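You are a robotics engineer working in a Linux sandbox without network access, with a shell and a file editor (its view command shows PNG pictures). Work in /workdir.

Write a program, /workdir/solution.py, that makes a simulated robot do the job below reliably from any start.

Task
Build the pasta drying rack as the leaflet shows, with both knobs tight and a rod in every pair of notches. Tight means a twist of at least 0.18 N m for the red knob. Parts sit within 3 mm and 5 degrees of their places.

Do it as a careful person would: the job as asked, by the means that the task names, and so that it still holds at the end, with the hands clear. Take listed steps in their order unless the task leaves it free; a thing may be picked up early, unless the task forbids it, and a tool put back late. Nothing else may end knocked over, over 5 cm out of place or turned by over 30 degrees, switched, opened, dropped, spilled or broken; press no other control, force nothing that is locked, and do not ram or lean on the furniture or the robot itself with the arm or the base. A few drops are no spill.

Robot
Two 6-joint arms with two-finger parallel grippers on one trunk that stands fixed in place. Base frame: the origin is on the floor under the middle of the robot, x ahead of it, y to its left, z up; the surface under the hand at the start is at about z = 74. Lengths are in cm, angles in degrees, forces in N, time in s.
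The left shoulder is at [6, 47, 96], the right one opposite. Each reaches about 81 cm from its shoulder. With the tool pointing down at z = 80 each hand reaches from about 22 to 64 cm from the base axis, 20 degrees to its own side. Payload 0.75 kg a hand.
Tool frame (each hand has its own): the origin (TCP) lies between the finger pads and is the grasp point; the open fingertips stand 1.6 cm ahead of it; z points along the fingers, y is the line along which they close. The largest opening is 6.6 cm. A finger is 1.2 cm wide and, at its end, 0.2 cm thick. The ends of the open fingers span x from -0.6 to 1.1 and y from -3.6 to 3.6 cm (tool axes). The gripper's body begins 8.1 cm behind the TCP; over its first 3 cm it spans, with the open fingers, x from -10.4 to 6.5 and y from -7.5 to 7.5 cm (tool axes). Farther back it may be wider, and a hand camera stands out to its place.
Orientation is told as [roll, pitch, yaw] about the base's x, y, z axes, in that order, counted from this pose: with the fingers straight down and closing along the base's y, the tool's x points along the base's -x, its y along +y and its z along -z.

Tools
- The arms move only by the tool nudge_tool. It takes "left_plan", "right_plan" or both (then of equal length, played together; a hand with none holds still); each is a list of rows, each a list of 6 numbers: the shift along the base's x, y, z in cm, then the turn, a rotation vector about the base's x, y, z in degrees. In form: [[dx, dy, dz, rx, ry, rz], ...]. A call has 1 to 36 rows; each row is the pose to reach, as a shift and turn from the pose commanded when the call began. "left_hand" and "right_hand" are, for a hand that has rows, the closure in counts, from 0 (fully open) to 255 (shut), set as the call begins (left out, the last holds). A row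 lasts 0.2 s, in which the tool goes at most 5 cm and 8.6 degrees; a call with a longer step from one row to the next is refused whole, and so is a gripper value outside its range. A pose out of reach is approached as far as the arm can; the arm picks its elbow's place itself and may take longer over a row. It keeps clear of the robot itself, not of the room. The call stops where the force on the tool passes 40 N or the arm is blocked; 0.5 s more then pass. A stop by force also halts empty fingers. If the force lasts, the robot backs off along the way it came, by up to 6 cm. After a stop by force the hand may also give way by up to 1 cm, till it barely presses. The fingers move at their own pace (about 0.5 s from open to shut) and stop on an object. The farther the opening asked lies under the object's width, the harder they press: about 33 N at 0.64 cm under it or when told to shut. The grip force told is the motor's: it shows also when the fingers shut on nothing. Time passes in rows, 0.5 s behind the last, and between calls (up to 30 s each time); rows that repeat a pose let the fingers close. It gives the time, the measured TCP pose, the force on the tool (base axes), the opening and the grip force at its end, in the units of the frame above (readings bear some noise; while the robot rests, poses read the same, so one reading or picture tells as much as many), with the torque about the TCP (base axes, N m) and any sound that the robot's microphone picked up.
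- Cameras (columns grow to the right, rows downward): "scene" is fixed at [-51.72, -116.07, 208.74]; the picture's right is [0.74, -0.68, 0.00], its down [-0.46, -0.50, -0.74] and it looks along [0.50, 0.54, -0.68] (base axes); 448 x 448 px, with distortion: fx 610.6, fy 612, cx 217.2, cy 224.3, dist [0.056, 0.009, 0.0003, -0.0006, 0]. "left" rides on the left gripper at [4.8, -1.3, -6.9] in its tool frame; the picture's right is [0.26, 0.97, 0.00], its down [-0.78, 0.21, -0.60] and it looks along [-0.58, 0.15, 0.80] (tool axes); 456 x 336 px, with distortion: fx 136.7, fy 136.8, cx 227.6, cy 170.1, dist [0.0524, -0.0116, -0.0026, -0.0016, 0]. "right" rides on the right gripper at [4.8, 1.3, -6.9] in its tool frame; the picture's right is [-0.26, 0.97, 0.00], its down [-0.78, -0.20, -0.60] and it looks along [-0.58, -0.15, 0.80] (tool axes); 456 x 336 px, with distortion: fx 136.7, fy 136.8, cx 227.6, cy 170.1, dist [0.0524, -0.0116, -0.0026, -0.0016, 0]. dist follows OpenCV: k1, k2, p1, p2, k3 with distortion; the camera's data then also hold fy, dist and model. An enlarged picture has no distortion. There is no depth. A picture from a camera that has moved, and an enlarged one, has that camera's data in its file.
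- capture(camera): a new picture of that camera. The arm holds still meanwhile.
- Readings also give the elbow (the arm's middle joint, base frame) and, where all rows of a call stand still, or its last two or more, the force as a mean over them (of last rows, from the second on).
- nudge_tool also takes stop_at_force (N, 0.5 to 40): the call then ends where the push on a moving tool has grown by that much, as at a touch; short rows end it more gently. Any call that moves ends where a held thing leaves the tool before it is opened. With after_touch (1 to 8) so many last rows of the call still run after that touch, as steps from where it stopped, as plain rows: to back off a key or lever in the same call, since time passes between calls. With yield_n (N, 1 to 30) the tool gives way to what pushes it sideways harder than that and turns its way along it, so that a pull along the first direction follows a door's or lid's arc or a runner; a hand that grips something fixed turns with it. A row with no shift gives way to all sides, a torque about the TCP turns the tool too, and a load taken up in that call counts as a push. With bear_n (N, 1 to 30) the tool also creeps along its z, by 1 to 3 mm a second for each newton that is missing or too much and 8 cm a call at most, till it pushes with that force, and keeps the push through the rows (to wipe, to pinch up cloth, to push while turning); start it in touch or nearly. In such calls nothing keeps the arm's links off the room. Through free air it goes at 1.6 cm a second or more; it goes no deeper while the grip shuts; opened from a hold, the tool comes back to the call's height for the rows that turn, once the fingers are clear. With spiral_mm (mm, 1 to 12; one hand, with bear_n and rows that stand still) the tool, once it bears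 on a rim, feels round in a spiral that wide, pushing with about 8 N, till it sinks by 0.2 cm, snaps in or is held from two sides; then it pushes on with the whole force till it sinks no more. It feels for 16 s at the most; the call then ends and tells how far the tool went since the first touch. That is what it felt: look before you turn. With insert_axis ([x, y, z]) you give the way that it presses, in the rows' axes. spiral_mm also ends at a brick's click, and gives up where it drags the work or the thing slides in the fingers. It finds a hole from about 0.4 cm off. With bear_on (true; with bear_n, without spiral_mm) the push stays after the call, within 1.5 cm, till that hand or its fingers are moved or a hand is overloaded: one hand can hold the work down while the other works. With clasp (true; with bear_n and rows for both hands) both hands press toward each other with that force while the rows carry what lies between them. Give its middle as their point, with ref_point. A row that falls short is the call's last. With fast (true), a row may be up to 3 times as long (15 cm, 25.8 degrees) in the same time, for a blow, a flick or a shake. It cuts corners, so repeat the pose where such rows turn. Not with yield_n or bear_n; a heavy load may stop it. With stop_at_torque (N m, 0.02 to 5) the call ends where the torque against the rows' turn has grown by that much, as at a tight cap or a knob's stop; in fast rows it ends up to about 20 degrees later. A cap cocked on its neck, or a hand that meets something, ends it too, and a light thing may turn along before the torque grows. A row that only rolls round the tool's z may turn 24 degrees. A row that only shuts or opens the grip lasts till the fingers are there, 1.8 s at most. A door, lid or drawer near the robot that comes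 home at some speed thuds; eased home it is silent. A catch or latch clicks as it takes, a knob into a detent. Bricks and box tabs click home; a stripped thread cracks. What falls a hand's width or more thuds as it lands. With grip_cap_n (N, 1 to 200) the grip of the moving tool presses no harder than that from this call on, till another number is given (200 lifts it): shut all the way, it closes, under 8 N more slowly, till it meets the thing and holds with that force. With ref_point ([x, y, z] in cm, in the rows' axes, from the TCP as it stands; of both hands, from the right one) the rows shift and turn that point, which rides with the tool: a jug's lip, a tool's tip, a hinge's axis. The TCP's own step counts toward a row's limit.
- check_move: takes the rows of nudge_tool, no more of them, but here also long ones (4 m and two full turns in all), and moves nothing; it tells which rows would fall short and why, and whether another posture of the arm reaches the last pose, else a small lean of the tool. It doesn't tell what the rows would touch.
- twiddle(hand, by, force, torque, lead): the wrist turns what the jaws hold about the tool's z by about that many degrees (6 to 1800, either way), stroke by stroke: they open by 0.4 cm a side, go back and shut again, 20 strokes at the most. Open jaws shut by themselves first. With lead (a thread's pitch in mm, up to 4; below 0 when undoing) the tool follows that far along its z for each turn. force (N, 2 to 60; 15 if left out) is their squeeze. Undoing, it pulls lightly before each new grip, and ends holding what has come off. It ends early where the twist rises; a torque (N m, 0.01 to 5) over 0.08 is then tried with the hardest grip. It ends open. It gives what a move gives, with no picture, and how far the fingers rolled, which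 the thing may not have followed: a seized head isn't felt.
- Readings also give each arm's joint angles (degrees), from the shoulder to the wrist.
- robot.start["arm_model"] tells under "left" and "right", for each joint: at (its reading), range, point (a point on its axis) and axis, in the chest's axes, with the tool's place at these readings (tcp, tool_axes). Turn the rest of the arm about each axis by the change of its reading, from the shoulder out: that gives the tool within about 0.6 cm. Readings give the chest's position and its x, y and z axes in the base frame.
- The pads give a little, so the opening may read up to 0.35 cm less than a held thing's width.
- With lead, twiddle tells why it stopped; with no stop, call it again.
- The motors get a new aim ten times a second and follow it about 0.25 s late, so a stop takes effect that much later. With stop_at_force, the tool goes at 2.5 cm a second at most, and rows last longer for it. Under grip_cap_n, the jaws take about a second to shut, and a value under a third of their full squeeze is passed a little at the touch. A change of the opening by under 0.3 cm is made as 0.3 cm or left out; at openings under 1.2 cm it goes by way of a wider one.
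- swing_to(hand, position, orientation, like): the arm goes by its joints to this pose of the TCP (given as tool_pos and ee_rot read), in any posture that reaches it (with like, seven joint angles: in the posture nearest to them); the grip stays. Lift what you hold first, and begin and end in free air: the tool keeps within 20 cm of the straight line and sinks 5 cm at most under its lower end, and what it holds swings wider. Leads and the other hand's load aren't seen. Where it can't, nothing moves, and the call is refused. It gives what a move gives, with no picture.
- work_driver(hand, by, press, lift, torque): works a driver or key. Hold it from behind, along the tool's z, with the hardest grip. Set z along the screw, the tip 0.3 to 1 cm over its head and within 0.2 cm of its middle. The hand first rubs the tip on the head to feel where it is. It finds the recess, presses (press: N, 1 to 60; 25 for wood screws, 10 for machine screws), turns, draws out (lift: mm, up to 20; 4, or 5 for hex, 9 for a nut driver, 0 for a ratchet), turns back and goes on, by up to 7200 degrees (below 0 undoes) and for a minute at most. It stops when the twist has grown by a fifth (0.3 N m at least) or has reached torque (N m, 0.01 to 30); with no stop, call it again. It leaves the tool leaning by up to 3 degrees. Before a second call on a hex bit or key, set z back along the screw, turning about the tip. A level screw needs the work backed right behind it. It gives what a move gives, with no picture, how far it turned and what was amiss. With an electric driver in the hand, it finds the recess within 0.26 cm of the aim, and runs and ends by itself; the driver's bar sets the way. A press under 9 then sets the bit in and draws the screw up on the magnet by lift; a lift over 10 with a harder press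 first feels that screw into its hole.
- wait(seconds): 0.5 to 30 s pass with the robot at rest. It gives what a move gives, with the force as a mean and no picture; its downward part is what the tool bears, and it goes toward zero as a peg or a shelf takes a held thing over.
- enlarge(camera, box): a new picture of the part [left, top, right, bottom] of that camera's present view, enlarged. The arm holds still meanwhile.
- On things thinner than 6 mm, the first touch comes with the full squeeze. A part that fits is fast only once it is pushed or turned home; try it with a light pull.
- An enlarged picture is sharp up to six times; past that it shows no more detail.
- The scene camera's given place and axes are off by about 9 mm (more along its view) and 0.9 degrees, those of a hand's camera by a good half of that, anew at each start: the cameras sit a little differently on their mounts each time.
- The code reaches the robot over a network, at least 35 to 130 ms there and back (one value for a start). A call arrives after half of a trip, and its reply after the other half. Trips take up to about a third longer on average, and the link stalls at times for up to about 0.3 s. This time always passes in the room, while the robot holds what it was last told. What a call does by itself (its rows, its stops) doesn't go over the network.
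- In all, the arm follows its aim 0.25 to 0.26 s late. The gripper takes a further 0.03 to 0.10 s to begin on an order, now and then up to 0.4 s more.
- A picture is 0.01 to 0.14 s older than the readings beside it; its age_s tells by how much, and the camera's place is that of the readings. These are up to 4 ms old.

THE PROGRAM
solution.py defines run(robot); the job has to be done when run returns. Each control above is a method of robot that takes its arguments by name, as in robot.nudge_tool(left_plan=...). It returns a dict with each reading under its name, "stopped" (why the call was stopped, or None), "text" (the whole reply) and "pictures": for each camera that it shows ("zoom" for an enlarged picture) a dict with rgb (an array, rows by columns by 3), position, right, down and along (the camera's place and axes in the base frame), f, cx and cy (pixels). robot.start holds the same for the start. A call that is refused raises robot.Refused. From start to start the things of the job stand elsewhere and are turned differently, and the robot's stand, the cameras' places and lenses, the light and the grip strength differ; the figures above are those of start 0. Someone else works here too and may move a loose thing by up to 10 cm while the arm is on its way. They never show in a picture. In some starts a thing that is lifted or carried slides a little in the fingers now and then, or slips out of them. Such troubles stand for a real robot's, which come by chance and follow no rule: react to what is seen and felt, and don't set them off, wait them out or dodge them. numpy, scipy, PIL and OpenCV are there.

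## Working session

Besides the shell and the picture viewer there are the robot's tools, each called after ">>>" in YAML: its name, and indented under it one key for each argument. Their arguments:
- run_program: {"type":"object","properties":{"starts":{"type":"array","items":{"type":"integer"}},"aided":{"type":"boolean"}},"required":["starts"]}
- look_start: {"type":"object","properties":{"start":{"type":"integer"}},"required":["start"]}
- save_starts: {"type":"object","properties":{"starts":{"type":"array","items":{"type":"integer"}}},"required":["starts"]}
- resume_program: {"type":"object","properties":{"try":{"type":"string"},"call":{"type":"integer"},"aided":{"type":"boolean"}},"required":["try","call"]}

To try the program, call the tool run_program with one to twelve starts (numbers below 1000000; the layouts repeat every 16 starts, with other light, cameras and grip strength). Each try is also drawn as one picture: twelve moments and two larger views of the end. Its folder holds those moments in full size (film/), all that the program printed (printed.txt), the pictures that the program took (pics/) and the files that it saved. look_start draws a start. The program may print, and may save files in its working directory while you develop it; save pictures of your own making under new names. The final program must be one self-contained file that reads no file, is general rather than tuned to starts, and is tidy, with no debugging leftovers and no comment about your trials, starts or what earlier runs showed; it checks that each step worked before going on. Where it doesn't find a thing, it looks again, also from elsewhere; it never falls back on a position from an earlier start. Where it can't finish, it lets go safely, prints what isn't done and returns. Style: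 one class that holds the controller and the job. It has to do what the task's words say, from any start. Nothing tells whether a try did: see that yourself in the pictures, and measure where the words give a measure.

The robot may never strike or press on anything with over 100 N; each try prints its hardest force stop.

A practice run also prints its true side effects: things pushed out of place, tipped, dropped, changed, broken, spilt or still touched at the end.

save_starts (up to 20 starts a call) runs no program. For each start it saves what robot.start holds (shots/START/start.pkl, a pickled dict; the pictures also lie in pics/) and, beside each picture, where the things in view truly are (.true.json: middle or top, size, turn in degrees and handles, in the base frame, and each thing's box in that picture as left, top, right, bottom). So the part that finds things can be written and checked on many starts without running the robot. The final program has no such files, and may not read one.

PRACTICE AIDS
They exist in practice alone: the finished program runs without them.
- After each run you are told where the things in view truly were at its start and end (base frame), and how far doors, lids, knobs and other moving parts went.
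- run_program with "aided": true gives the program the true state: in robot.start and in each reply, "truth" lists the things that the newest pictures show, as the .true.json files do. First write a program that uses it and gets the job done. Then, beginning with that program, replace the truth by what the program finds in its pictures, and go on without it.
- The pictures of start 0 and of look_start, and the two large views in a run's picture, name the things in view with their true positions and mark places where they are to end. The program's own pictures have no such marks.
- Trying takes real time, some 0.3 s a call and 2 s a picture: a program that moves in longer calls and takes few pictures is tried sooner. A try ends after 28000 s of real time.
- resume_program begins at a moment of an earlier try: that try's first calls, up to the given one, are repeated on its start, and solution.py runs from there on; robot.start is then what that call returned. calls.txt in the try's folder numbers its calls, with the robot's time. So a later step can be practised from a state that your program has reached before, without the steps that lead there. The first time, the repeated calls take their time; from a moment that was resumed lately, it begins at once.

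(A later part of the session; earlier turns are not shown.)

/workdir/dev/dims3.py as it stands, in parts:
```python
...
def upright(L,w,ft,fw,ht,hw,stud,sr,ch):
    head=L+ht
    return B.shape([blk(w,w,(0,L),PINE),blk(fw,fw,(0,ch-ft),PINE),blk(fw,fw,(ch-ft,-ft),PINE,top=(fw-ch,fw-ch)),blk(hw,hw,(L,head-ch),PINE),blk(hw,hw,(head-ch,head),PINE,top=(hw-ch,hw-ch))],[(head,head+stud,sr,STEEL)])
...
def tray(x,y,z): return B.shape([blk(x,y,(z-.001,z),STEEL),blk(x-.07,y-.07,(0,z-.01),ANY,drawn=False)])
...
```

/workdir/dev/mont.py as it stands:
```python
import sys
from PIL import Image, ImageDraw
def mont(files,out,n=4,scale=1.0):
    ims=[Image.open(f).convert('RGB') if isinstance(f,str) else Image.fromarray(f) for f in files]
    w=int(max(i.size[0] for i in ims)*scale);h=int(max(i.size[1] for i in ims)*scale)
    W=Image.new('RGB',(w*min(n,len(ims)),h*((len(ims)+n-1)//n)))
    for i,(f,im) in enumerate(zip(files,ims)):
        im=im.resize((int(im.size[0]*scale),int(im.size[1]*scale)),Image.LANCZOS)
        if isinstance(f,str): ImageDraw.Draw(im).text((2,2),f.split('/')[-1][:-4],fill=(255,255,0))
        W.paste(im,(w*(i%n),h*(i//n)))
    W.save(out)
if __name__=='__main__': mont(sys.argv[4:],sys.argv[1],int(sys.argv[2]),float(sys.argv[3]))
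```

>>> run_program:
  starts: [75,79,80,81,82,83,84,85,86,87,88,89]

```text
start 75: the program ran to its end; ended at 1025 s after 734 calls; force stops 0; side effects: none; picture: runs/056_start75/film.png
truly, at the start (base frame, cm): rack base middle [55.5, -1.0, 75.5], turned -82.0 degrees; flour tray middle [63.4, -43.0, 74.9], turned 66.0 degrees; square upright middle [52.4, -22.0, 75.3], turned -88.0 degrees; notched bearer middle [35.0, -1.4, 74.9], turned -90.0 degrees; square upright middle [53.6, -27.7, 75.3], turned -97.0 degrees; notched bearer middle [42.4, 0.3, 74.9], turned -88.0 degrees; drying rod middle [44.8, 40.9, 75.6], turned 1.0 degrees; drying rod middle [61.3, 50.1, 74.7], turned 0.0 degrees; drying rod middle [44.8, 34.5, 75.6], turned 1.0 degrees; drying rod middle [44.9, 31.3, 75.6], turned 1.0 degrees; drying rod middle [44.9, 28.1, 75.6], turned 1.0 degrees; drying rod middle [44.9, 24.9, 75.6], turned 1.0 degrees; drying rod middle [45.0, 21.7, 75.6], turned 1.0 degrees; drying rod middle [45.0, 18.5, 75.6], turned 1.0 degrees; red knob middle [35.1, -18.9, 75.1], turned -122.0 degrees; red knob middle [45.3, -34.2, 75.1], turned 37.0 degrees
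truly, at the end (base frame, cm): rack base middle [47.2, -32.0, 75.5], turned -93.0 degrees; flour tray middle [47.3, -32.2, 77.5], turned -93.0 degrees; square upright middle [47.7, -20.5, 85.4], turned -91.0 degrees; notched bearer middle [46.7, -43.5, 94.5], turned -3.0 degrees; square upright middle [46.7, -43.5, 85.4], turned -91.0 degrees; notched bearer middle [47.7, -20.5, 94.5], turned 177.0 degrees; drying rod middle [50.4, -32.2, 95.0], turned 87.0 degrees; drying rod middle [44.0, -31.9, 95.0], turned -93.0 degrees; drying rod middle [58.8, -32.5, 95.0], turned -93.0 degrees; drying rod middle [35.6, -31.4, 95.0], turned -93.0 degrees; drying rod middle [56.0, -32.5, 95.0], turned -93.0 degrees; drying rod middle [38.4, -31.5, 95.0], turned -93.0 degrees; drying rod middle [41.2, -31.8, 95.0], turned -93.0 degrees; drying rod middle [53.2, -32.3, 95.0], turned -93.0 degrees; red knob middle [47.7, -20.5, 96.5], turned -134.0 degrees; red knob middle [46.7, -43.5, 96.5], turned 118.0 degrees
Setback: bearer 1 is not where it was
The rack is built.

start 79: the program ran to its end; ended at 960 s after 668 calls; force stops 0; side effects: none; picture: runs/056_start79/film.png
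truly, at the start (base frame, cm): rack base middle [47.7, -10.3, 75.5], turned -49.0 degrees; flour tray middle [46.6, -49.5, 74.9], turned -147.0 degrees; square upright middle [38.4, -29.8, 75.3], turned -86.0 degrees; notched bearer middle [25.7, -4.0, 74.9], turned -87.0 degrees; square upright middle [39.1, -35.9, 75.3], turned -87.0 degrees; notched bearer middle [30.8, -11.0, 74.9], turned -90.0 degrees; drying rod middle [45.2, 46.9, 74.7], turned 148.0 degrees; drying rod middle [41.2, 29.3, 75.6], turned 8.0 degrees; drying rod middle [41.7, 26.2, 75.6], turned 8.0 degrees; drying rod middle [42.1, 23.0, 75.6], turned 8.0 degrees; drying rod middle [42.6, 19.8, 75.6], turned 8.0 degrees; drying rod middle [43.1, 16.7, 75.6], turned 8.0 degrees; drying rod middle [43.5, 13.5, 75.6], turned 8.0 degrees; drying rod middle [44.0, 10.3, 75.6], turned 8.0 degrees; red knob middle [28.0, -43.9, 75.1], turned 127.0 degrees; red knob middle [29.4, -51.7, 75.1], turned 135.0 degrees
truly, at the end (base frame, cm): rack base middle [43.1, -15.1, 75.5], turned -48.0 degrees; flour tray middle [43.0, -15.2, 77.5], turned 131.0 degrees; square upright middle [50.7, -23.7, 85.4], turned -47.0 degrees; notched bearer middle [50.7, -23.7, 94.5], turned -139.0 degrees; square upright middle [35.5, -6.5, 85.4], turned -47.0 degrees; notched bearer middle [35.5, -6.5, 94.5], turned -139.0 degrees; drying rod middle [40.8, -17.3, 95.0], turned 132.0 degrees; drying rod middle [47.6, -11.1, 95.0], turned 132.0 degrees; drying rod middle [36.5, -20.9, 95.0], turned -48.0 degrees; drying rod middle [49.8, -9.4, 95.0], turned 131.0 degrees; drying rod middle [34.4, -22.8, 95.0], turned 131.0 degrees; drying rod middle [51.8, -7.5, 95.0], turned 131.0 degrees; drying rod middle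 [45.5, -13.0, 95.0], turned 131.0 degrees; drying rod middle [38.5, -19.0, 95.0], turned 132.0 degrees; red knob middle [35.5, -6.5, 96.5], turned -170.0 degrees; red knob middle [50.7, -23.7, 96.5], turned -157.0 degrees
The rack is built.

start 80: the program ran to its end; ended at 916 s after 700 calls; force stops 0; side effects: none; picture: runs/056_start80/film.png
truly, at the start (base frame, cm): rack base middle [47.5, -8.9, 75.5], turned -83.0 degrees; flour tray middle [40.9, -53.6, 74.9], turned -103.0 degrees; square upright middle [34.9, -30.6, 75.3], turned -80.0 degrees; notched bearer middle [23.1, -11.3, 74.9], turned -89.0 degrees; square upright middle [42.8, -36.5, 75.3], turned -90.0 degrees; notched bearer middle [31.5, -9.8, 74.9], turned 84.0 degrees; drying rod middle [45.7, 39.5, 74.7], turned -170.0 degrees; drying rod middle [44.0, 28.8, 75.6], turned -2.0 degrees; drying rod middle [43.9, 25.6, 75.6], turned -2.0 degrees; drying rod middle [43.8, 22.4, 75.6], turned -2.0 degrees; drying rod middle [43.7, 19.2, 75.6], turned -2.0 degrees; drying rod middle [43.6, 16.0, 75.6], turned -2.0 degrees; drying rod middle [43.5, 12.8, 75.6], turned -2.0 degrees; drying rod middle [43.5, 9.6, 75.6], turned -2.0 degrees; red knob middle [28.8, -51.2, 75.1], turned 162.0 degrees; red knob middle [27.1, -46.1, 75.1], turned -177.0 degrees
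truly, at the end (base frame, cm): rack base middle [43.8, -23.0, 75.5], turned -80.0 degrees; flour tray middle [44.0, -23.1, 77.5], turned -80.0 degrees; square upright middle [41.8, -11.7, 85.4], turned -78.0 degrees; notched bearer middle [41.8, -11.7, 94.5], turned 10.0 degrees; square upright middle [45.8, -34.3, 85.4], turned -78.0 degrees; notched bearer middle [45.8, -34.3, 94.5], turned 9.0 degrees; drying rod middle [40.6, -23.5, 95.0], turned 100.0 degrees; drying rod middle [46.9, -22.5, 95.0], turned -80.0 degrees; drying rod middle [55.2, -20.9, 95.0], turned -80.0 degrees; drying rod middle [32.3, -25.0, 95.0], turned -80.0 degrees; drying rod middle [52.4, -21.6, 95.0], turned -80.0 degrees; drying rod middle [35.1, -24.5, 95.0], turned -80.0 degrees; drying rod middle [49.7, -22.1, 95.0], turned -80.0 degrees; drying rod middle [37.9, -24.1, 95.0], turned -80.0 degrees; red knob middle [45.8, -34.3, 96.5], turned -165.0 degrees; red knob middle [41.8, -11.7, 96.5], turned -146.0 degrees
The rack is built.

start 81: the program ran to its end; ended at 911 s after 661 calls; force stops 0; side effects: none; picture: runs/056_start81/film.png
truly, at the start (base frame, cm): rack base middle [49.0, -7.3, 75.5], turned -91.0 degrees; flour tray middle [39.0, -52.4, 74.9], turned 84.0 degrees; square upright middle [46.1, -25.9, 75.3], turned -88.0 degrees; notched bearer middle [27.8, -5.4, 74.9], turned -92.0 degrees; square upright middle [45.8, -35.2, 75.3], turned -89.0 degrees; notched bearer middle [36.9, -8.5, 74.9], turned -96.0 degrees; drying rod middle [45.0, 35.8, 75.6], turned -1.0 degrees; drying rod middle [45.0, 32.6, 75.6], turned -1.0 degrees; drying rod middle [42.6, 46.3, 74.7], turned -11.0 degrees; drying rod middle [44.9, 26.2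, 75.6], turned -1.0 degrees; drying rod middle [44.8, 23.0, 75.6], turned -1.0 degrees; drying rod middle [44.8, 19.8, 75.6], turned -1.0 degrees; drying rod middle [44.7, 16.6, 75.6], turned -1.0 degrees; drying rod middle [44.7, 13.4, 75.6], turned -1.0 degrees; red knob middle [30.2, -38.4, 75.1], turned 113.0 degrees; red knob middle [30.9, -28.1, 75.1], turned -34.0 degrees
truly, at the end (base frame, cm): rack base middle [42.1, -22.1, 75.5], turned -89.0 degrees; flour tray middle [42.2, -22.3, 77.5], turned 91.0 degrees; square upright middle [42.3, -33.6, 85.4], turned -87.0 degrees; notched bearer middle [42.3, -33.6, 94.5], turned -179.0 degrees; square upright middle [41.8, -10.6, 85.4], turned -87.0 degrees; notched bearer middle [41.8, -10.6, 94.5], turned -179.0 degrees; drying rod middle [38.9, -22.1, 95.0], turned -89.0 degrees; drying rod middle [48.1, -21.9, 95.0], turned -89.0 degrees; drying rod middle [45.3, -22.1, 95.0], turned -89.0 degrees; drying rod middle [30.5, -22.3, 95.0], turned -89.0 degrees; drying rod middle [53.6, -21.9, 95.0], turned -89.0 degrees; drying rod middle [33.3, -22.3, 95.0], turned -89.0 degrees; drying rod middle [36.0, -22.3, 95.0], turned -89.0 degrees; drying rod middle [50.9, -22.0, 95.0], turned 91.0 degrees; red knob middle [42.3, -33.6, 96.5], turned -166.0 degrees; red knob middle [41.8, -10.6, 96.5], turned -68.0 degrees
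The rack is built.

start 82: the program ran to its end; ended at 924 s after 700 calls; force stops 0; side effects: none; picture: runs/056_start82/film.png
truly, at the start (base frame, cm): rack base middle [58.6, -6.7, 75.5], turned 87.0 degrees; flour tray middle [50.6, -48.8, 74.9], turned 166.0 degrees; square upright middle [53.2, -25.7, 75.3], turned -98.0 degrees; notched bearer middle [29.2, -9.8, 74.9], turned -94.0 degrees; square upright middle [51.8, -35.6, 75.3], turned -99.0 degrees; notched bearer middle [37.7, -11.2, 74.9], turned -85.0 degrees; drying rod middle [54.8, 45.4, 74.7], turned 171.0 degrees; drying rod middle [44.0, 34.5, 75.6], turned 0.0 degrees; drying rod middle [44.0, 31.3, 75.6], turned 0.0 degrees; drying rod middle [44.0, 28.1, 75.6], turned 0.0 degrees; drying rod middle [44.0, 24.9, 75.6], turned 0.0 degrees; drying rod middle [44.0, 21.7, 75.6], turned 0.0 degrees; drying rod middle [39.1, 11.4, 74.7], turned 0.0 degrees; drying rod middle [44.0, 15.3, 75.6], turned 0.0 degrees; red knob middle [46.0, -18.2, 75.1], turned 46.0 degrees; red knob middle [36.8, -34.1, 75.1], turned -7.0 degrees
truly, at the end (base frame, cm): rack base middle [51.7, -47.6, 75.5], turned 76.0 degrees; flour tray middle [51.8, -47.8, 77.5], turned -104.0 degrees; square upright middle [54.5, -36.5, 85.4], turned -103.0 degrees; notched bearer middle [54.5, -36.5, 94.5], turned 165.0 degrees; square upright middle [48.8, -58.8, 85.4], turned -103.0 degrees; notched bearer middle [48.8, -58.8, 94.5], turned -15.0 degrees; drying rod middle [48.6, -46.9, 95.0], turned 76.0 degrees; drying rod middle [57.4, -49.3, 95.0], turned 76.0 degrees; drying rod middle [60.2, -49.8, 95.0], turned -104.0 degrees; drying rod middle [43.2, -45.4, 95.0], turned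 76.0 degrees; drying rod middle [62.9, -50.6, 95.0], turned -104.0 degrees; drying rod middle [40.4, -44.7, 95.0], turned -104.0 degrees; drying rod middle [54.7, -48.5, 95.0], turned 76.0 degrees; drying rod middle [45.9, -46.1, 95.0], turned -104.0 degrees; red knob middle [54.5, -36.5, 96.5], turned -63.0 degrees; red knob middle [48.8, -58.8, 96.5], turned -178.0 degrees
The rack is built.

start 83: the program ran to its end; ended at 951 s after 650 calls; force stops 0; side effects: none; picture: runs/056_start83/film.png
truly, at the start (base frame, cm): rack base middle [57.3, -16.6, 75.5], turned 97.0 degrees; flour tray middle [54.6, -57.6, 74.9], turned 38.0 degrees; square upright middle [56.0, -36.3, 75.3], turned -91.0 degrees; notched bearer middle [33.6, -13.9, 74.9], turned -82.0 degrees; square upright middle [51.1, -41.1, 75.3], turned -92.0 degrees; notched bearer middle [42.8, -18.3, 74.9], turned -88.0 degrees; drying rod middle [49.7, 26.5, 75.6], turned -4.0 degrees; drying rod middle [48.4, 41.4, 74.7], turned -28.0 degrees; drying rod middle [49.3, 20.1, 75.6], turned -4.0 degrees; drying rod middle [49.1, 16.9, 75.6], turned -4.0 degrees; drying rod middle [48.9, 13.7, 75.6], turned -4.0 degrees; drying rod middle [48.6, 10.5, 75.6], turned -4.0 degrees; drying rod middle [48.4, 7.3, 75.6], turned -4.0 degrees; drying rod middle [48.2, 4.1, 75.6], turned -4.0 degrees; red knob middle [35.5, -44.0, 75.1], turned 161.0 degrees; red knob middle [36.7, -50.5, 75.1], turned 103.0 degrees
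truly, at the end (base frame, cm): rack base middle [42.7, -19.1, 75.5], turned 107.0 degrees; flour tray middle [42.8, -19.2, 77.5], turned -73.0 degrees; square upright middle [39.3, -8.1, 85.4], turned -72.0 degrees; notched bearer middle [39.3, -8.1, 94.5], turned -163.0 degrees; square upright middle [46.1, -30.1, 85.4], turned -71.0 degrees; notched bearer middle [46.1, -30.1, 94.5], turned 17.0 degrees; drying rod middle [48.4, -17.4, 95.0], turned -73.0 degrees; drying rod middle [36.9, -20.8, 95.0], turned -73.0 degrees; drying rod middle [53.7, -15.8, 95.0], turned -73.0 degrees; drying rod middle [31.6, -22.5, 95.0], turned -73.0 degrees; drying rod middle [51.1, -16.6, 95.0], turned -73.0 degrees; drying rod middle [34.3, -21.7, 95.0], turned -73.0 degrees; drying rod middle [45.8, -18.2, 95.0], turned -73.0 degrees; drying rod middle [39.6, -20.0, 95.0], turned -73.0 degrees; red knob middle [39.3, -8.1, 96.5], turned -35.0 degrees; red knob middle [46.1, -30.1, 96.5], turned -153.0 degrees
The rack is built.

start 84: the program ran to its end; ended at 932 s after 682 calls; force stops 0; side effects: none; picture: runs/056_start84/film.png
truly, at the start (base frame, cm): rack base middle [43.8, -13.4, 75.5], turned -95.0 degrees; flour tray middle [42.1, -61.3, 74.9], turned -22.0 degrees; square upright middle [45.5, -33.8, 75.3], turned -92.0 degrees; notched bearer middle [24.5, -19.1, 74.9], turned 95.0 degrees; square upright middle [44.2, -43.3, 75.3], turned -117.0 degrees; notched bearer middle [30.9, -17.6, 74.9], turned -85.0 degrees; drying rod middle [40.2, 27.6, 75.6], turned -4.0 degrees; drying rod middle [40.0, 24.4, 75.6], turned -4.0 degrees; drying rod middle [43.6, 39.8, 74.7], turned 161.0 degrees; drying rod middle [39.6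, 18.0, 75.6], turned -4.0 degrees; drying rod middle [39.4, 14.8, 75.6], turned -4.0 degrees; drying rod middle [39.2, 11.7, 75.6], turned -4.0 degrees; drying rod middle [39.0, 8.5, 75.6], turned -4.0 degrees; drying rod middle [38.7, 5.3, 75.6], turned -4.0 degrees; red knob middle [24.5, -56.2, 75.1], turned 82.0 degrees; red knob middle [23.1, -35.7, 75.1], turned 68.0 degrees
truly, at the end (base frame, cm): rack base middle [44.8, -21.1, 75.5], turned -68.0 degrees; flour tray middle [45.0, -21.2, 77.5], turned 112.0 degrees; square upright middle [40.6, -10.4, 85.4], turned -67.0 degrees; notched bearer middle [49.1, -31.7, 94.5], turned 21.0 degrees; square upright middle [49.1, -31.7, 85.4], turned -67.0 degrees; notched bearer middle [40.6, -10.4, 94.5], turned 21.0 degrees; drying rod middle [41.9, -22.2, 95.0], turned 112.0 degrees; drying rod middle [50.4, -18.8, 95.0], turned -68.0 degrees; drying rod middle [47.8, -19.8, 95.0], turned 112.0 degrees; drying rod middle [34.1, -25.3, 95.0], turned -68.0 degrees; drying rod middle [55.6, -16.6, 95.0], turned -68.0 degrees; drying rod middle [36.7, -24.3, 95.0], turned -68.0 degrees; drying rod middle [53.0, -17.6, 95.0], turned -68.0 degrees; drying rod middle [39.3, -23.1, 95.0], turned -68.0 degrees; red knob middle [40.6, -10.4, 96.5], turned 38.0 degrees; red knob middle [49.1, -31.7, 96.5], turned 117.0 degrees
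The rack is built.

start 85: the program ran to its end; ended at 1050 s after 739 calls; force stops 0; side effects: none; picture: runs/056_start85/film.png
truly, at the start (base frame, cm): rack base middle [47.8, -9.2, 75.5], turned -88.0 degrees; flour tray middle [46.1, -50.0, 74.9], turned -70.0 degrees; square upright middle [46.4, -30.7, 75.3], turned -93.0 degrees; notched bearer middle [24.0, -7.8, 74.9], turned -89.0 degrees; square upright middle [40.9, -35.8, 75.3], turned -90.0 degrees; notched bearer middle [30.7, -8.8, 74.9], turned -89.0 degrees; drying rod middle [37.3, 32.1, 75.6], turned -1.0 degrees; drying rod middle [45.7, 40.2, 74.7], turned -175.0 degrees; drying rod middle [37.1, 25.7, 75.6], turned -1.0 degrees; drying rod middle [37.1, 22.5, 75.6], turned -1.0 degrees; drying rod middle [37.0, 19.3, 75.6], turned -1.0 degrees; drying rod middle [36.9, 16.1, 75.6], turned -1.0 degrees; drying rod middle [36.9, 12.9, 75.6], turned -1.0 degrees; drying rod middle [36.8, 9.7, 75.6], turned -1.0 degrees; red knob middle [25.9, -36.5, 75.1], turned -164.0 degrees; red knob middle [24.2, -43.2, 75.1], turned -142.0 degrees
truly, at the end (base frame, cm): rack base middle [44.0, -20.1, 75.5], turned -74.0 degrees; flour tray middle [44.1, -20.2, 77.5], turned -74.0 degrees; square upright middle [47.2, -31.2, 85.4], turned -73.0 degrees; notched bearer middle [40.7, -9.1, 94.5], turned -164.0 degrees; square upright middle [40.7, -9.1, 85.4], turned -72.0 degrees; notched bearer middle [47.2, -31.2, 94.5], turned -165.0 degrees; drying rod middle [49.8, -18.7, 95.0], turned 106.0 degrees; drying rod middle [38.2, -21.8, 95.0], turned 106.0 degrees; drying rod middle [55.1, -16.9, 95.0], turned -74.0 degrees; drying rod middle [32.8, -23.1,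 95.0], turned -74.0 degrees; drying rod middle [52.4, -17.7, 95.0], turned -74.0 degrees; drying rod middle [35.5, -22.5, 95.0], turned -74.0 degrees; drying rod middle [47.0, -19.3, 95.0], turned 106.0 degrees; drying rod middle [40.9, -20.9, 95.0], turned 106.0 degrees; red knob middle [47.2, -31.2, 96.5], turned 146.0 degrees; red knob middle [40.7, -9.1, 96.5], turned -39.0 degrees
Setback: bearer 1 is not where it was
Setback: bearer 1 is not where it was
Setback: knob 1 is not on its stud
The rack is built.

start 86: the program ran to its end; ended at 989 s after 725 calls; force stops 0; side effects: none; picture: runs/056_start86/film.png
truly, at the start (base frame, cm): rack base middle [44.4, 4.7, 75.5], turned -77.0 degrees; flour tray middle [54.9, -38.9, 74.9], turned 107.0 degrees; square upright middle [38.0, -15.7, 75.3], turned -81.0 degrees; notched bearer middle [23.3, 7.3, 74.9], turned -97.0 degrees; square upright middle [34.9, -23.8, 75.3], turned -96.0 degrees; notched bearer middle [30.6, 3.6, 74.9], turned -95.0 degrees; drying rod middle [47.2, 49.1, 75.6], turned -14.0 degrees; drying rod middle [46.4, 46.0, 75.6], turned -14.0 degrees; drying rod middle [45.6, 42.9, 75.6], turned -14.0 degrees; drying rod middle [44.9, 39.8, 75.6], turned -14.0 degrees; drying rod middle [44.1, 36.7, 75.6], turned -14.0 degrees; drying rod middle [43.3, 33.6, 75.6], turned -14.0 degrees; drying rod middle [42.6, 30.5, 75.6], turned -14.0 degrees; drying rod middle [41.8, 27.4, 75.6], turned -14.0 degrees; red knob middle [23.4, -10.4, 75.1], turned 8.0 degrees; red knob middle [27.7, -32.5, 75.1], turned 135.0 degrees
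truly, at the end (base frame, cm): rack base middle [44.0, -21.9, 75.5], turned -76.0 degrees; flour tray middle [44.2, -22.0, 77.5], turned -76.0 degrees; square upright middle [46.8, -33.0, 85.4], turned -75.0 degrees; notched bearer middle [41.2, -10.7, 94.5], turned 14.0 degrees; square upright middle [41.2, -10.7, 85.4], turned -75.0 degrees; notched bearer middle [46.8, -33.0, 94.5], turned 13.0 degrees; drying rod middle [49.8, -20.5, 95.0], turned -76.0 degrees; drying rod middle [38.2, -23.4, 95.0], turned -76.0 degrees; drying rod middle [55.2, -19.2, 95.0], turned -76.0 degrees; drying rod middle [32.8, -24.6, 95.0], turned -76.0 degrees; drying rod middle [52.6, -19.7, 95.0], turned -76.0 degrees; drying rod middle [35.5, -23.9, 95.0], turned -76.0 degrees; drying rod middle [40.9, -22.7, 95.0], turned -76.0 degrees; drying rod middle [47.1, -21.1, 95.0], turned -76.0 degrees; red knob middle [46.8, -33.0, 96.5], turned 44.0 degrees; red knob middle [41.2, -10.7, 96.5], turned 25.0 degrees
Setback: rod 1 slipped out of the left hand
The rack is built.

start 87: the program ran to its end; ended at 1134 s after 792 calls; force stops 0; side effects: none; picture: runs/056_start87/film.png
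truly, at the start (base frame, cm): rack base middle [52.7, -20.5, 75.5], turned -99.0 degrees; flour tray middle [64.0, -67.7, 74.9], turned 13.0 degrees; square upright middle [52.6, -40.2, 75.3], turned -98.0 degrees; notched bearer middle [31.9, -11.8, 74.9], turned -94.0 degrees; square upright middle [45.8, -49.4, 75.3], turned -80.0 degrees; notched bearer middle [39.5, -18.9, 74.9], turned -90.0 degrees; drying rod middle [52.2, 34.7, 74.7], turned -8.0 degrees; drying rod middle [47.9, 19.3, 75.6], turned 8.0 degrees; drying rod middle [48.4, 16.1, 75.6], turned 8.0 degrees; drying rod middle [48.8, 12.9, 75.6], turned 8.0 degrees; drying rod middle [49.2, 9.8, 75.6], turned 8.0 degrees; drying rod middle [49.6, 6.6, 75.6], turned 8.0 degrees; drying rod middle [50.1, 3.4, 75.6], turned 8.0 degrees; drying rod middle [50.5, 0.2, 75.6], turned 8.0 degrees; red knob middle [37.5, -57.5, 75.1], turned 11.0 degrees; red knob middle [35.2, -36.3, 75.1], turned 7.0 degrees
truly, at the end (base frame, cm): rack base middle [49.6, -27.8, 75.5], turned -82.0 degrees; flour tray middle [49.4, -28.0, 77.5], turned -82.0 degrees; square upright middle [51.1, -39.2, 85.4], turned -81.0 degrees; notched bearer middle [51.1, -39.2, 94.5], turned -173.0 degrees; square upright middle [48.1, -16.4, 85.4], turned -82.0 degrees; notched bearer middle [48.1, -16.4, 94.5], turned -173.0 degrees; drying rod middle [55.6, -27.1, 95.0], turned -82.0 degrees; drying rod middle [43.6, -28.7, 95.0], turned -82.0 degrees; drying rod middle [38.1, -29.4, 95.0], turned -82.0 degrees; drying rod middle [61.1, -26.3, 95.0], turned 98.0 degrees; drying rod middle [40.9, -29.1, 95.0], turned -82.0 degrees; drying rod middle [58.3, -26.8, 95.0], turned -82.0 degrees; drying rod middle [46.4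, -28.3, 95.0], turned -82.0 degrees; drying rod middle [52.8, -27.4, 95.0], turned -82.0 degrees; red knob middle [48.1, -16.4, 96.5], turned 107.0 degrees; red knob middle [51.1, -39.2, 96.5], turned -110.0 degrees
Setback: tray 1 seems not to sit
Setback: upright 2 is not where it was
The rack is built.

start 88: the program ran to its end; ended at 1030 s after 750 calls; force stops 0; side effects: none; picture: runs/056_start88/film.png
truly, at the start (base frame, cm): rack base middle [62.4, -9.8, 75.5], turned 85.0 degrees; flour tray middle [57.1, -53.3, 74.9], turned 93.0 degrees; square upright middle [55.0, -30.3, 75.3], turned -100.0 degrees; notched bearer middle [33.0, -22.5, 74.9], turned -84.0 degrees; square upright middle [54.7, -38.7, 75.3], turned -90.0 degrees; notched bearer middle [43.4, -8.7, 74.9], turned -97.0 degrees; drying rod middle [52.6, 31.6, 75.6], turned 3.0 degrees; drying rod middle [52.8, 28.4, 75.6], turned 3.0 degrees; drying rod middle [55.7, 42.4, 74.7], turned -9.0 degrees; drying rod middle [53.1, 22.0, 75.6], turned 3.0 degrees; drying rod middle [53.2, 18.8, 75.6], turned 3.0 degrees; drying rod middle [53.4, 15.6, 75.6], turned 3.0 degrees; drying rod middle [53.5, 12.4, 75.6], turned 3.0 degrees; drying rod middle [53.7, 9.2, 75.6], turned 3.0 degrees; red knob middle [39.8, -31.2, 75.1], turned -77.0 degrees; red knob middle [50.3, -6.4, 75.1], turned 122.0 degrees
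truly, at the end (base frame, cm): rack base middle [50.2, -48.0, 75.5], turned 86.0 degrees; flour tray middle [50.1, -47.9, 77.5], turned 86.0 degrees; square upright middle [49.5, -59.4, 85.4], turned -92.0 degrees; notched bearer middle [49.5, -59.4, 94.5], turned 176.0 degrees; square upright middle [51.0, -36.5, 85.4], turned -92.0 degrees; notched bearer middle [51.0, -36.5, 94.5], turned -4.0 degrees; drying rod middle [41.4, -47.3, 95.0], turned -94.0 degrees; drying rod middle [56.2, -48.2, 95.0], turned -94.0 degrees; drying rod middle [47.0, -47.7, 95.0], turned -94.0 degrees; drying rod middle [61.8, -48.8, 95.0], turned -94.0 degrees; drying rod middle [38.7, -47.1, 95.0], turned -94.0 degrees; drying rod middle [59.0, -48.6, 95.0], turned -94.0 degrees; drying rod middle [44.2, -47.6, 95.0], turned -94.0 degrees; drying rod middle [53.4, -48.2, 95.0], turned -94.0 degrees; red knob middle [49.5, -59.4, 96.5], turned -175.0 degrees; red knob middle [51.0, -36.5, 96.5], turned -70.0 degrees
The rack is built.

start 89: the program ran to its end; ended at 958 s after 713 calls; force stops 0; side effects: none; picture: runs/056_start89/film.png
truly, at the start (base frame, cm): rack base middle [41.0, -2.1, 75.5], turned -92.0 degrees; flour tray middle [66.5, -40.6, 74.9], turned -130.0 degrees; square upright middle [43.3, -21.8, 75.3], turned -89.0 degrees; notched bearer middle [24.3, 1.7, 74.9], turned -97.0 degrees; square upright middle [38.2, -28.6, 75.3], turned -84.0 degrees; notched bearer middle [30.8, -1.0, 74.9], turned -90.0 degrees; drying rod middle [37.7, 42.7, 75.6], turned -6.0 degrees; drying rod middle [34.8, 49.3, 74.7], turned 175.0 degrees; drying rod middle [37.0, 36.3, 75.6], turned -6.0 degrees; drying rod middle [36.7, 33.2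, 75.6], turned -6.0 degrees; drying rod middle [36.3, 30.0, 75.6], turned -6.0 degrees; drying rod middle [36.0, 26.8, 75.6], turned -6.0 degrees; drying rod middle [35.7, 23.6, 75.6], turned -6.0 degrees; drying rod middle [35.3, 20.4, 75.6], turned -6.0 degrees; red knob middle [24.2, -37.8, 75.1], turned 158.0 degrees; red knob middle [45.2, -48.0, 75.1], turned -121.0 degrees
truly, at the end (base frame, cm): rack base middle [43.9, -19.9, 75.5], turned -78.0 degrees; flour tray middle [44.1, -20.0, 77.5], turned 102.0 degrees; square upright middle [46.4, -31.1, 85.4], turned -76.0 degrees; notched bearer middle [46.4, -31.1, 94.5], turned -168.0 degrees; square upright middle [41.5, -8.6, 85.4], turned -77.0 degrees; notched bearer middle [41.5, -8.6, 94.5], turned -168.0 degrees; drying rod middle [38.1, -21.2, 95.0], turned 102.0 degrees; drying rod middle [47.1, -19.2, 95.0], turned 102.0 degrees; drying rod middle [52.5, -18.0, 95.0], turned -78.0 degrees; drying rod middle [35.4, -21.8, 95.0], turned -78.0 degrees; drying rod middle [55.3, -17.5, 95.0], turned -78.0 degrees; drying rod middle [32.6, -22.3, 95.0], turned -78.0 degrees; drying rod middle [49.8, -18.6, 95.0], turned 102.0 degrees; drying rod middle [40.8, -20.5, 95.0], turned 102.0 degrees; red knob middle [46.4, -31.1, 96.5], turned -162.0 degrees; red knob middle [41.5, -8.6, 96.5], turned -58.0 degrees
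Setback: rod 6 slipped out of the left hand
The rack is built.
```

```bash
cd /workdir; ls runs/056_start87 runs/056_start87/film; cat runs/056_start87/printed.txt; tail -3 runs/056_start87/calls.txt | cut -c1-200; cat dev/chk.py
```

```text
runs/056_start87:
calls.txt
film
film.png
pics
printed.txt
solution.py

runs/056_start87/film:
00_0s.png
01_49s.png
02_92s.png
03_133s.png
04_191s.png
05_268s.png
06_372s.png
07_518s.png
08_719s.png
09_841s.png
10_987s.png
11_1134s.png
Setback: tray 1 seems not to sit
Setback: upright 2 is not where it was
The rack is built.
790 1130.1 s nudge_tool
791 1130.2 s enlarge
792 1133.6 s nudge_tool
# stdin lines: name yaw basex basey trayx trayy then 8 rod x y
import sys,numpy as np
for l in sys.stdin:
    w=l.split()
    if not w: continue
    a=np.radians(float(w[1])); P=np.array(w[2:],float).reshape(-1,2); R=P[2:]
    c=R-R.mean(0); t=np.linalg.svd(c)[2][0]
    ax=np.array([np.cos(a),np.sin(a)]); ay=np.array([-ax[1],ax[0]])
    d=(P[1:]-P[0]); al=d@ax; ac=d@ay; o=np.argsort(ac[1:])
    print(w[0],'tray',np.round([al[0],ac[0]],2),'axial',np.round(al[1:][o],2),'across',np.round(ac[1:][o]-np.array([-11.6,-8.8,-6,-3.2,3.2,6,8.8,11.6]),2))
```

View /workdir/runs/056_start87/film.png

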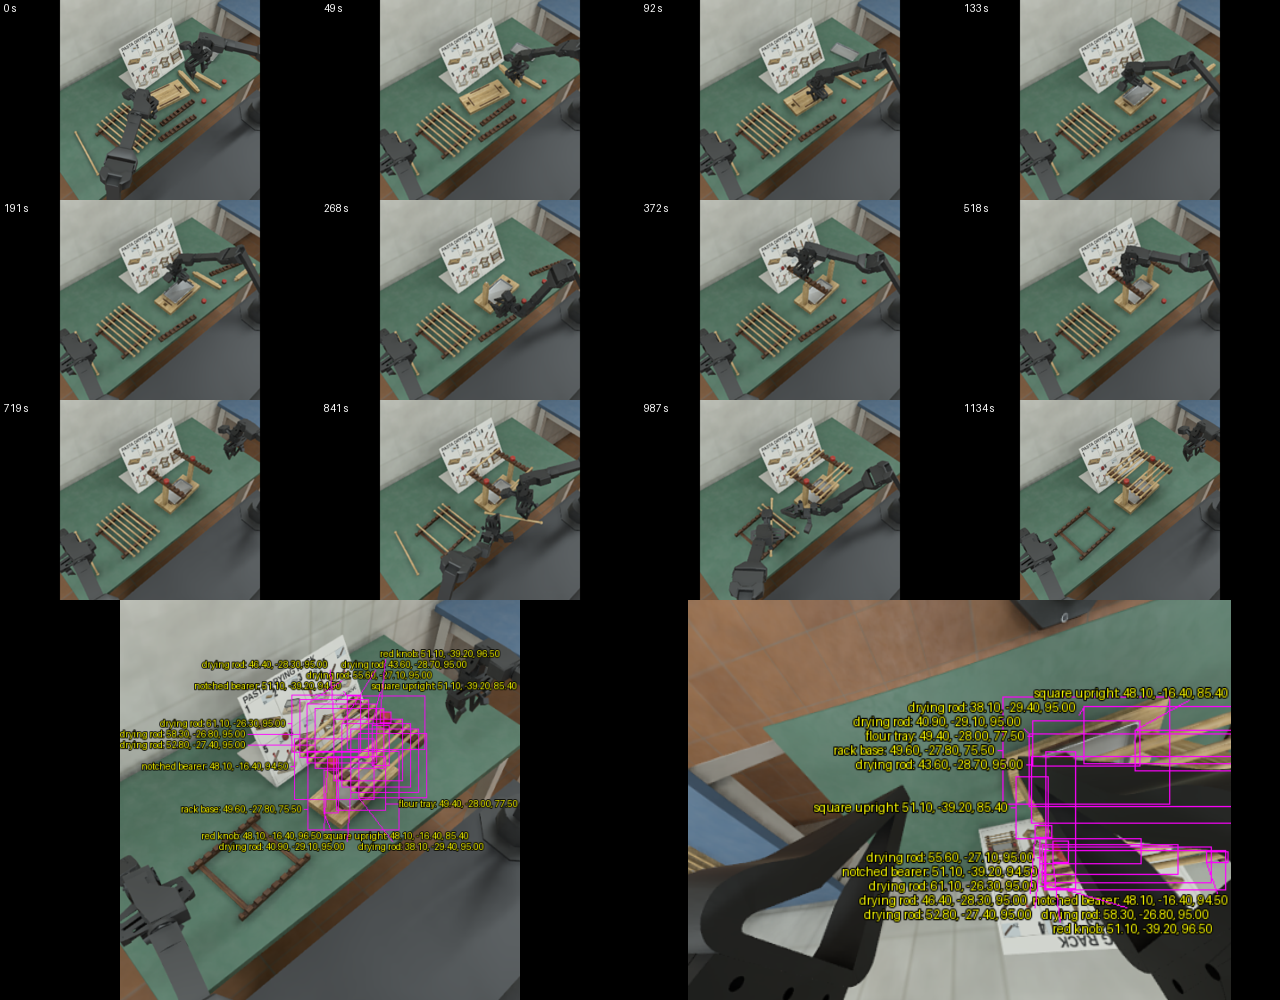

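```bash
cd /workdir
cat > dev/chk2.py <<'E'
# lines: name base(x y) tray(x y) upright(x y)*2 rods(x y)*8
import sys,numpy as np
for l in sys.stdin:
    w=l.split()
    if not w: continue
    P=np.array(w[1:],float).reshape(-1,2); B,T,U,R=P[0],P[1],P[2:4],P[4:]
    ax=(U[0]-U[1])/np.linalg.norm(U[0]-U[1]); ay=np.array([-ax[1],ax[0]])
    C=(B+U[0]+U[1])/3; d=R-C; o=np.argsort(d@ay); al=(d@ax)[o]; ac=(d@ay)[o]-np.array([-11.6,-8.8,-6,-3.2,3.2,6,8.8,11.6])
    print(w[0],'tray %.2f'%np.linalg.norm(T-C),'posts',np.round(np.linalg.norm(U-B,axis=1)-11.5,2),'rod axial',np.round(al,2),'max across %.2f'%np.abs(ac).max(),'worst rod %.2f'%np.hypot(al,ac).max())
E
python3 dev/chk2.py <<'E'
75 47.2 -32.0 47.3 -32.2 47.7 -20.5 46.7 -43.5 50.4 -32.2 44.0 -31.9 58.8 -32.5 35.6 -31.4 56.0 -32.5 38.4 -31.5 41.2 -31.8 53.2 -32.3
79 43.1 -15.1 43.0 -15.2 50.7 -23.7 35.5 -6.5 40.8 -17.3 47.6 -11.1 36.5 -20.9 49.8 -9.4 34.4 -22.8 51.8 -7.5 45.5 -13.0 38.5 -19.0
80 43.8 -23.0 44.0 -23.1 41.8 -11.7 45.8 -34.3 40.6 -23.5 46.9 -22.5 55.2 -20.9 32.3 -25.0 52.4 -21.6 35.1 -24.5 49.7 -22.1 37.9 -24.1
81 42.1 -22.1 42.2 -22.3 42.3 -33.6 41.8 -10.6 38.9 -22.1 48.1 -21.9 45.3 -22.1 30.5 -22.3 53.6 -21.9 33.3 -22.3 36.0 -22.3 50.9 -22.0
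82 51.7 -47.6 51.8 -47.8 54.5 -36.5 48.8 -58.8 48.6 -46.9 57.4 -49.3 60.2 -49.8 43.2 -45.4 62.9 -50.6 40.4 -44.7 54.7 -48.5 45.9 -46.1
83 42.7 -19.1 42.8 -19.2 39.3 -8.1 46.1 -30.1 48.4 -17.4 36.9 -20.8 53.7 -15.8 31.6 -22.5 51.1 -16.6 34.3 -21.7 45.8 -18.2 39.6 -20.0
84 44.8 -21.1 45.0 -21.2 40.6 -10.4 49.1 -31.7 41.9 -22.2 50.4 -18.8 47.8 -19.8 34.1 -25.3 55.6 -16.6 36.7 -24.3 53.0 -17.6 39.3 -23.1
85 44.0 -20.1 44.1 -20.2 47.2 -31.2 40.7 -9.1 49.8 -18.7 38.2 -21.8 55.1 -16.9 32.8 -23.1 52.4 -17.7 35.5 -22.5 47.0 -19.3 40.9 -20.9
86 44.0 -21.9 44.2 -22.0 46.8 -33.0 41.2 -10.7 49.8 -20.5 38.2 -23.4 55.2 -19.2 32.8 -24.6 52.6 -19.7 35.5 -23.9 40.9 -22.7 47.1 -21.1
87 49.6 -27.8 49.4 -28.0 51.1 -39.2 48.1 -16.4 55.6 -27.1 43.6 -28.7 38.1 -29.4 61.1 -26.3 40.9 -29.1 58.3 -26.8 46.4 -28.3 52.8 -27.4
88 50.2 -48.0 50.1 -47.9 49.5 -59.4 51.0 -36.5 41.4 -47.3 56.2 -48.2 47.0 -47.7 61.8 -48.8 38.7 -47.1 59.0 -48.6 44.2 -47.6 53.4 -48.2
89 43.9 -19.9 44.1 -20.0 46.4 -31.1 41.5 -8.6 38.1 -21.2 47.1 -19.2 52.5 -18.0 35.4 -21.8 55.3 -17.5 32.6 -22.3 49.8 -18.6 40.8 -20.5
E
python3 dev/mont.py /tmp/m1.png 4 0.7 runs/056_start*/film/11_*.png
```

```text
75 tray 0.22 posts [0.01 0.01] rod axial [ 0.   -0.12 -0.04 -0.06 -0.04 -0.06  0.12  0.1 ] max across 0.02 worst rod 0.12
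79 tray 0.14 posts [-0.02 -0.02] rod axial [ 0.01 -0.02 -0.12  0.13  0.02 -0.02  0.17  0.07] max across 0.05 worst rod 0.17
80 tray 0.22 posts [-0.02 -0.02] rod axial [ 0.08 -0.12 -0.14 -0.05  0.07 -0.05  0.04  0.03] max across 0.09 worst rod 0.15
81 tray 0.24 posts [0. 0.] rod axial [-0.05  0.01  0.07 -0.07  0.07 -0.07  0.09  0.05] max across 0.07 worst rod 0.10
82 tray 0.21 posts [-0.05  0.07] rod axial [-0.09  0.01 -0.19 -0.09 -0.05  0.06  0.07  0.05] max across 0.05 worst rod 0.20
83 tray 0.14 posts [0.01 0.01] rod axial [-0.1  -0.09 -0.06 -0.06  0.06  0.09 -0.    0.03] max across 0.12 worst rod 0.15
84 tray 0.21 posts [-0.01 -0.06] rod axial [0.16 0.19 0.04 0.08 0.03 0.16 0.01 0.05] max across 0.11 worst rod 0.21
85 tray 0.15 posts [ 0.05 -0.02] rod axial [-0.3  -0.12 -0.03 -0.13  0.06  0.27  0.05  0.04] max across 0.05 worst rod 0.31
86 tray 0.24 posts [-0.05  0.04] rod axial [-0.08 -0.1   0.07  0.05  0.01  0.09 -0.01  0.14] max across 0.09 worst rod 0.17
87 tray 0.28 posts [-0. -0.] rod axial [0.09 0.15 0.11 0.08 0.02 0.09 0.14 0.01] max across 0.07 worst rod 0.15
88 tray 0.15 posts [-0.08  0.03] rod axial [-0.11 -0.09  0.03 -0.05  0.03 -0.16  0.06  0.08] max across 0.06 worst rod 0.16
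89 tray 0.21 posts [-0.02  0.05] rod axial [-0.03  0.07  0.06 -0.05  0.02  0.01 -0.    0.11] max across 0.05 worst rod 0.11
```

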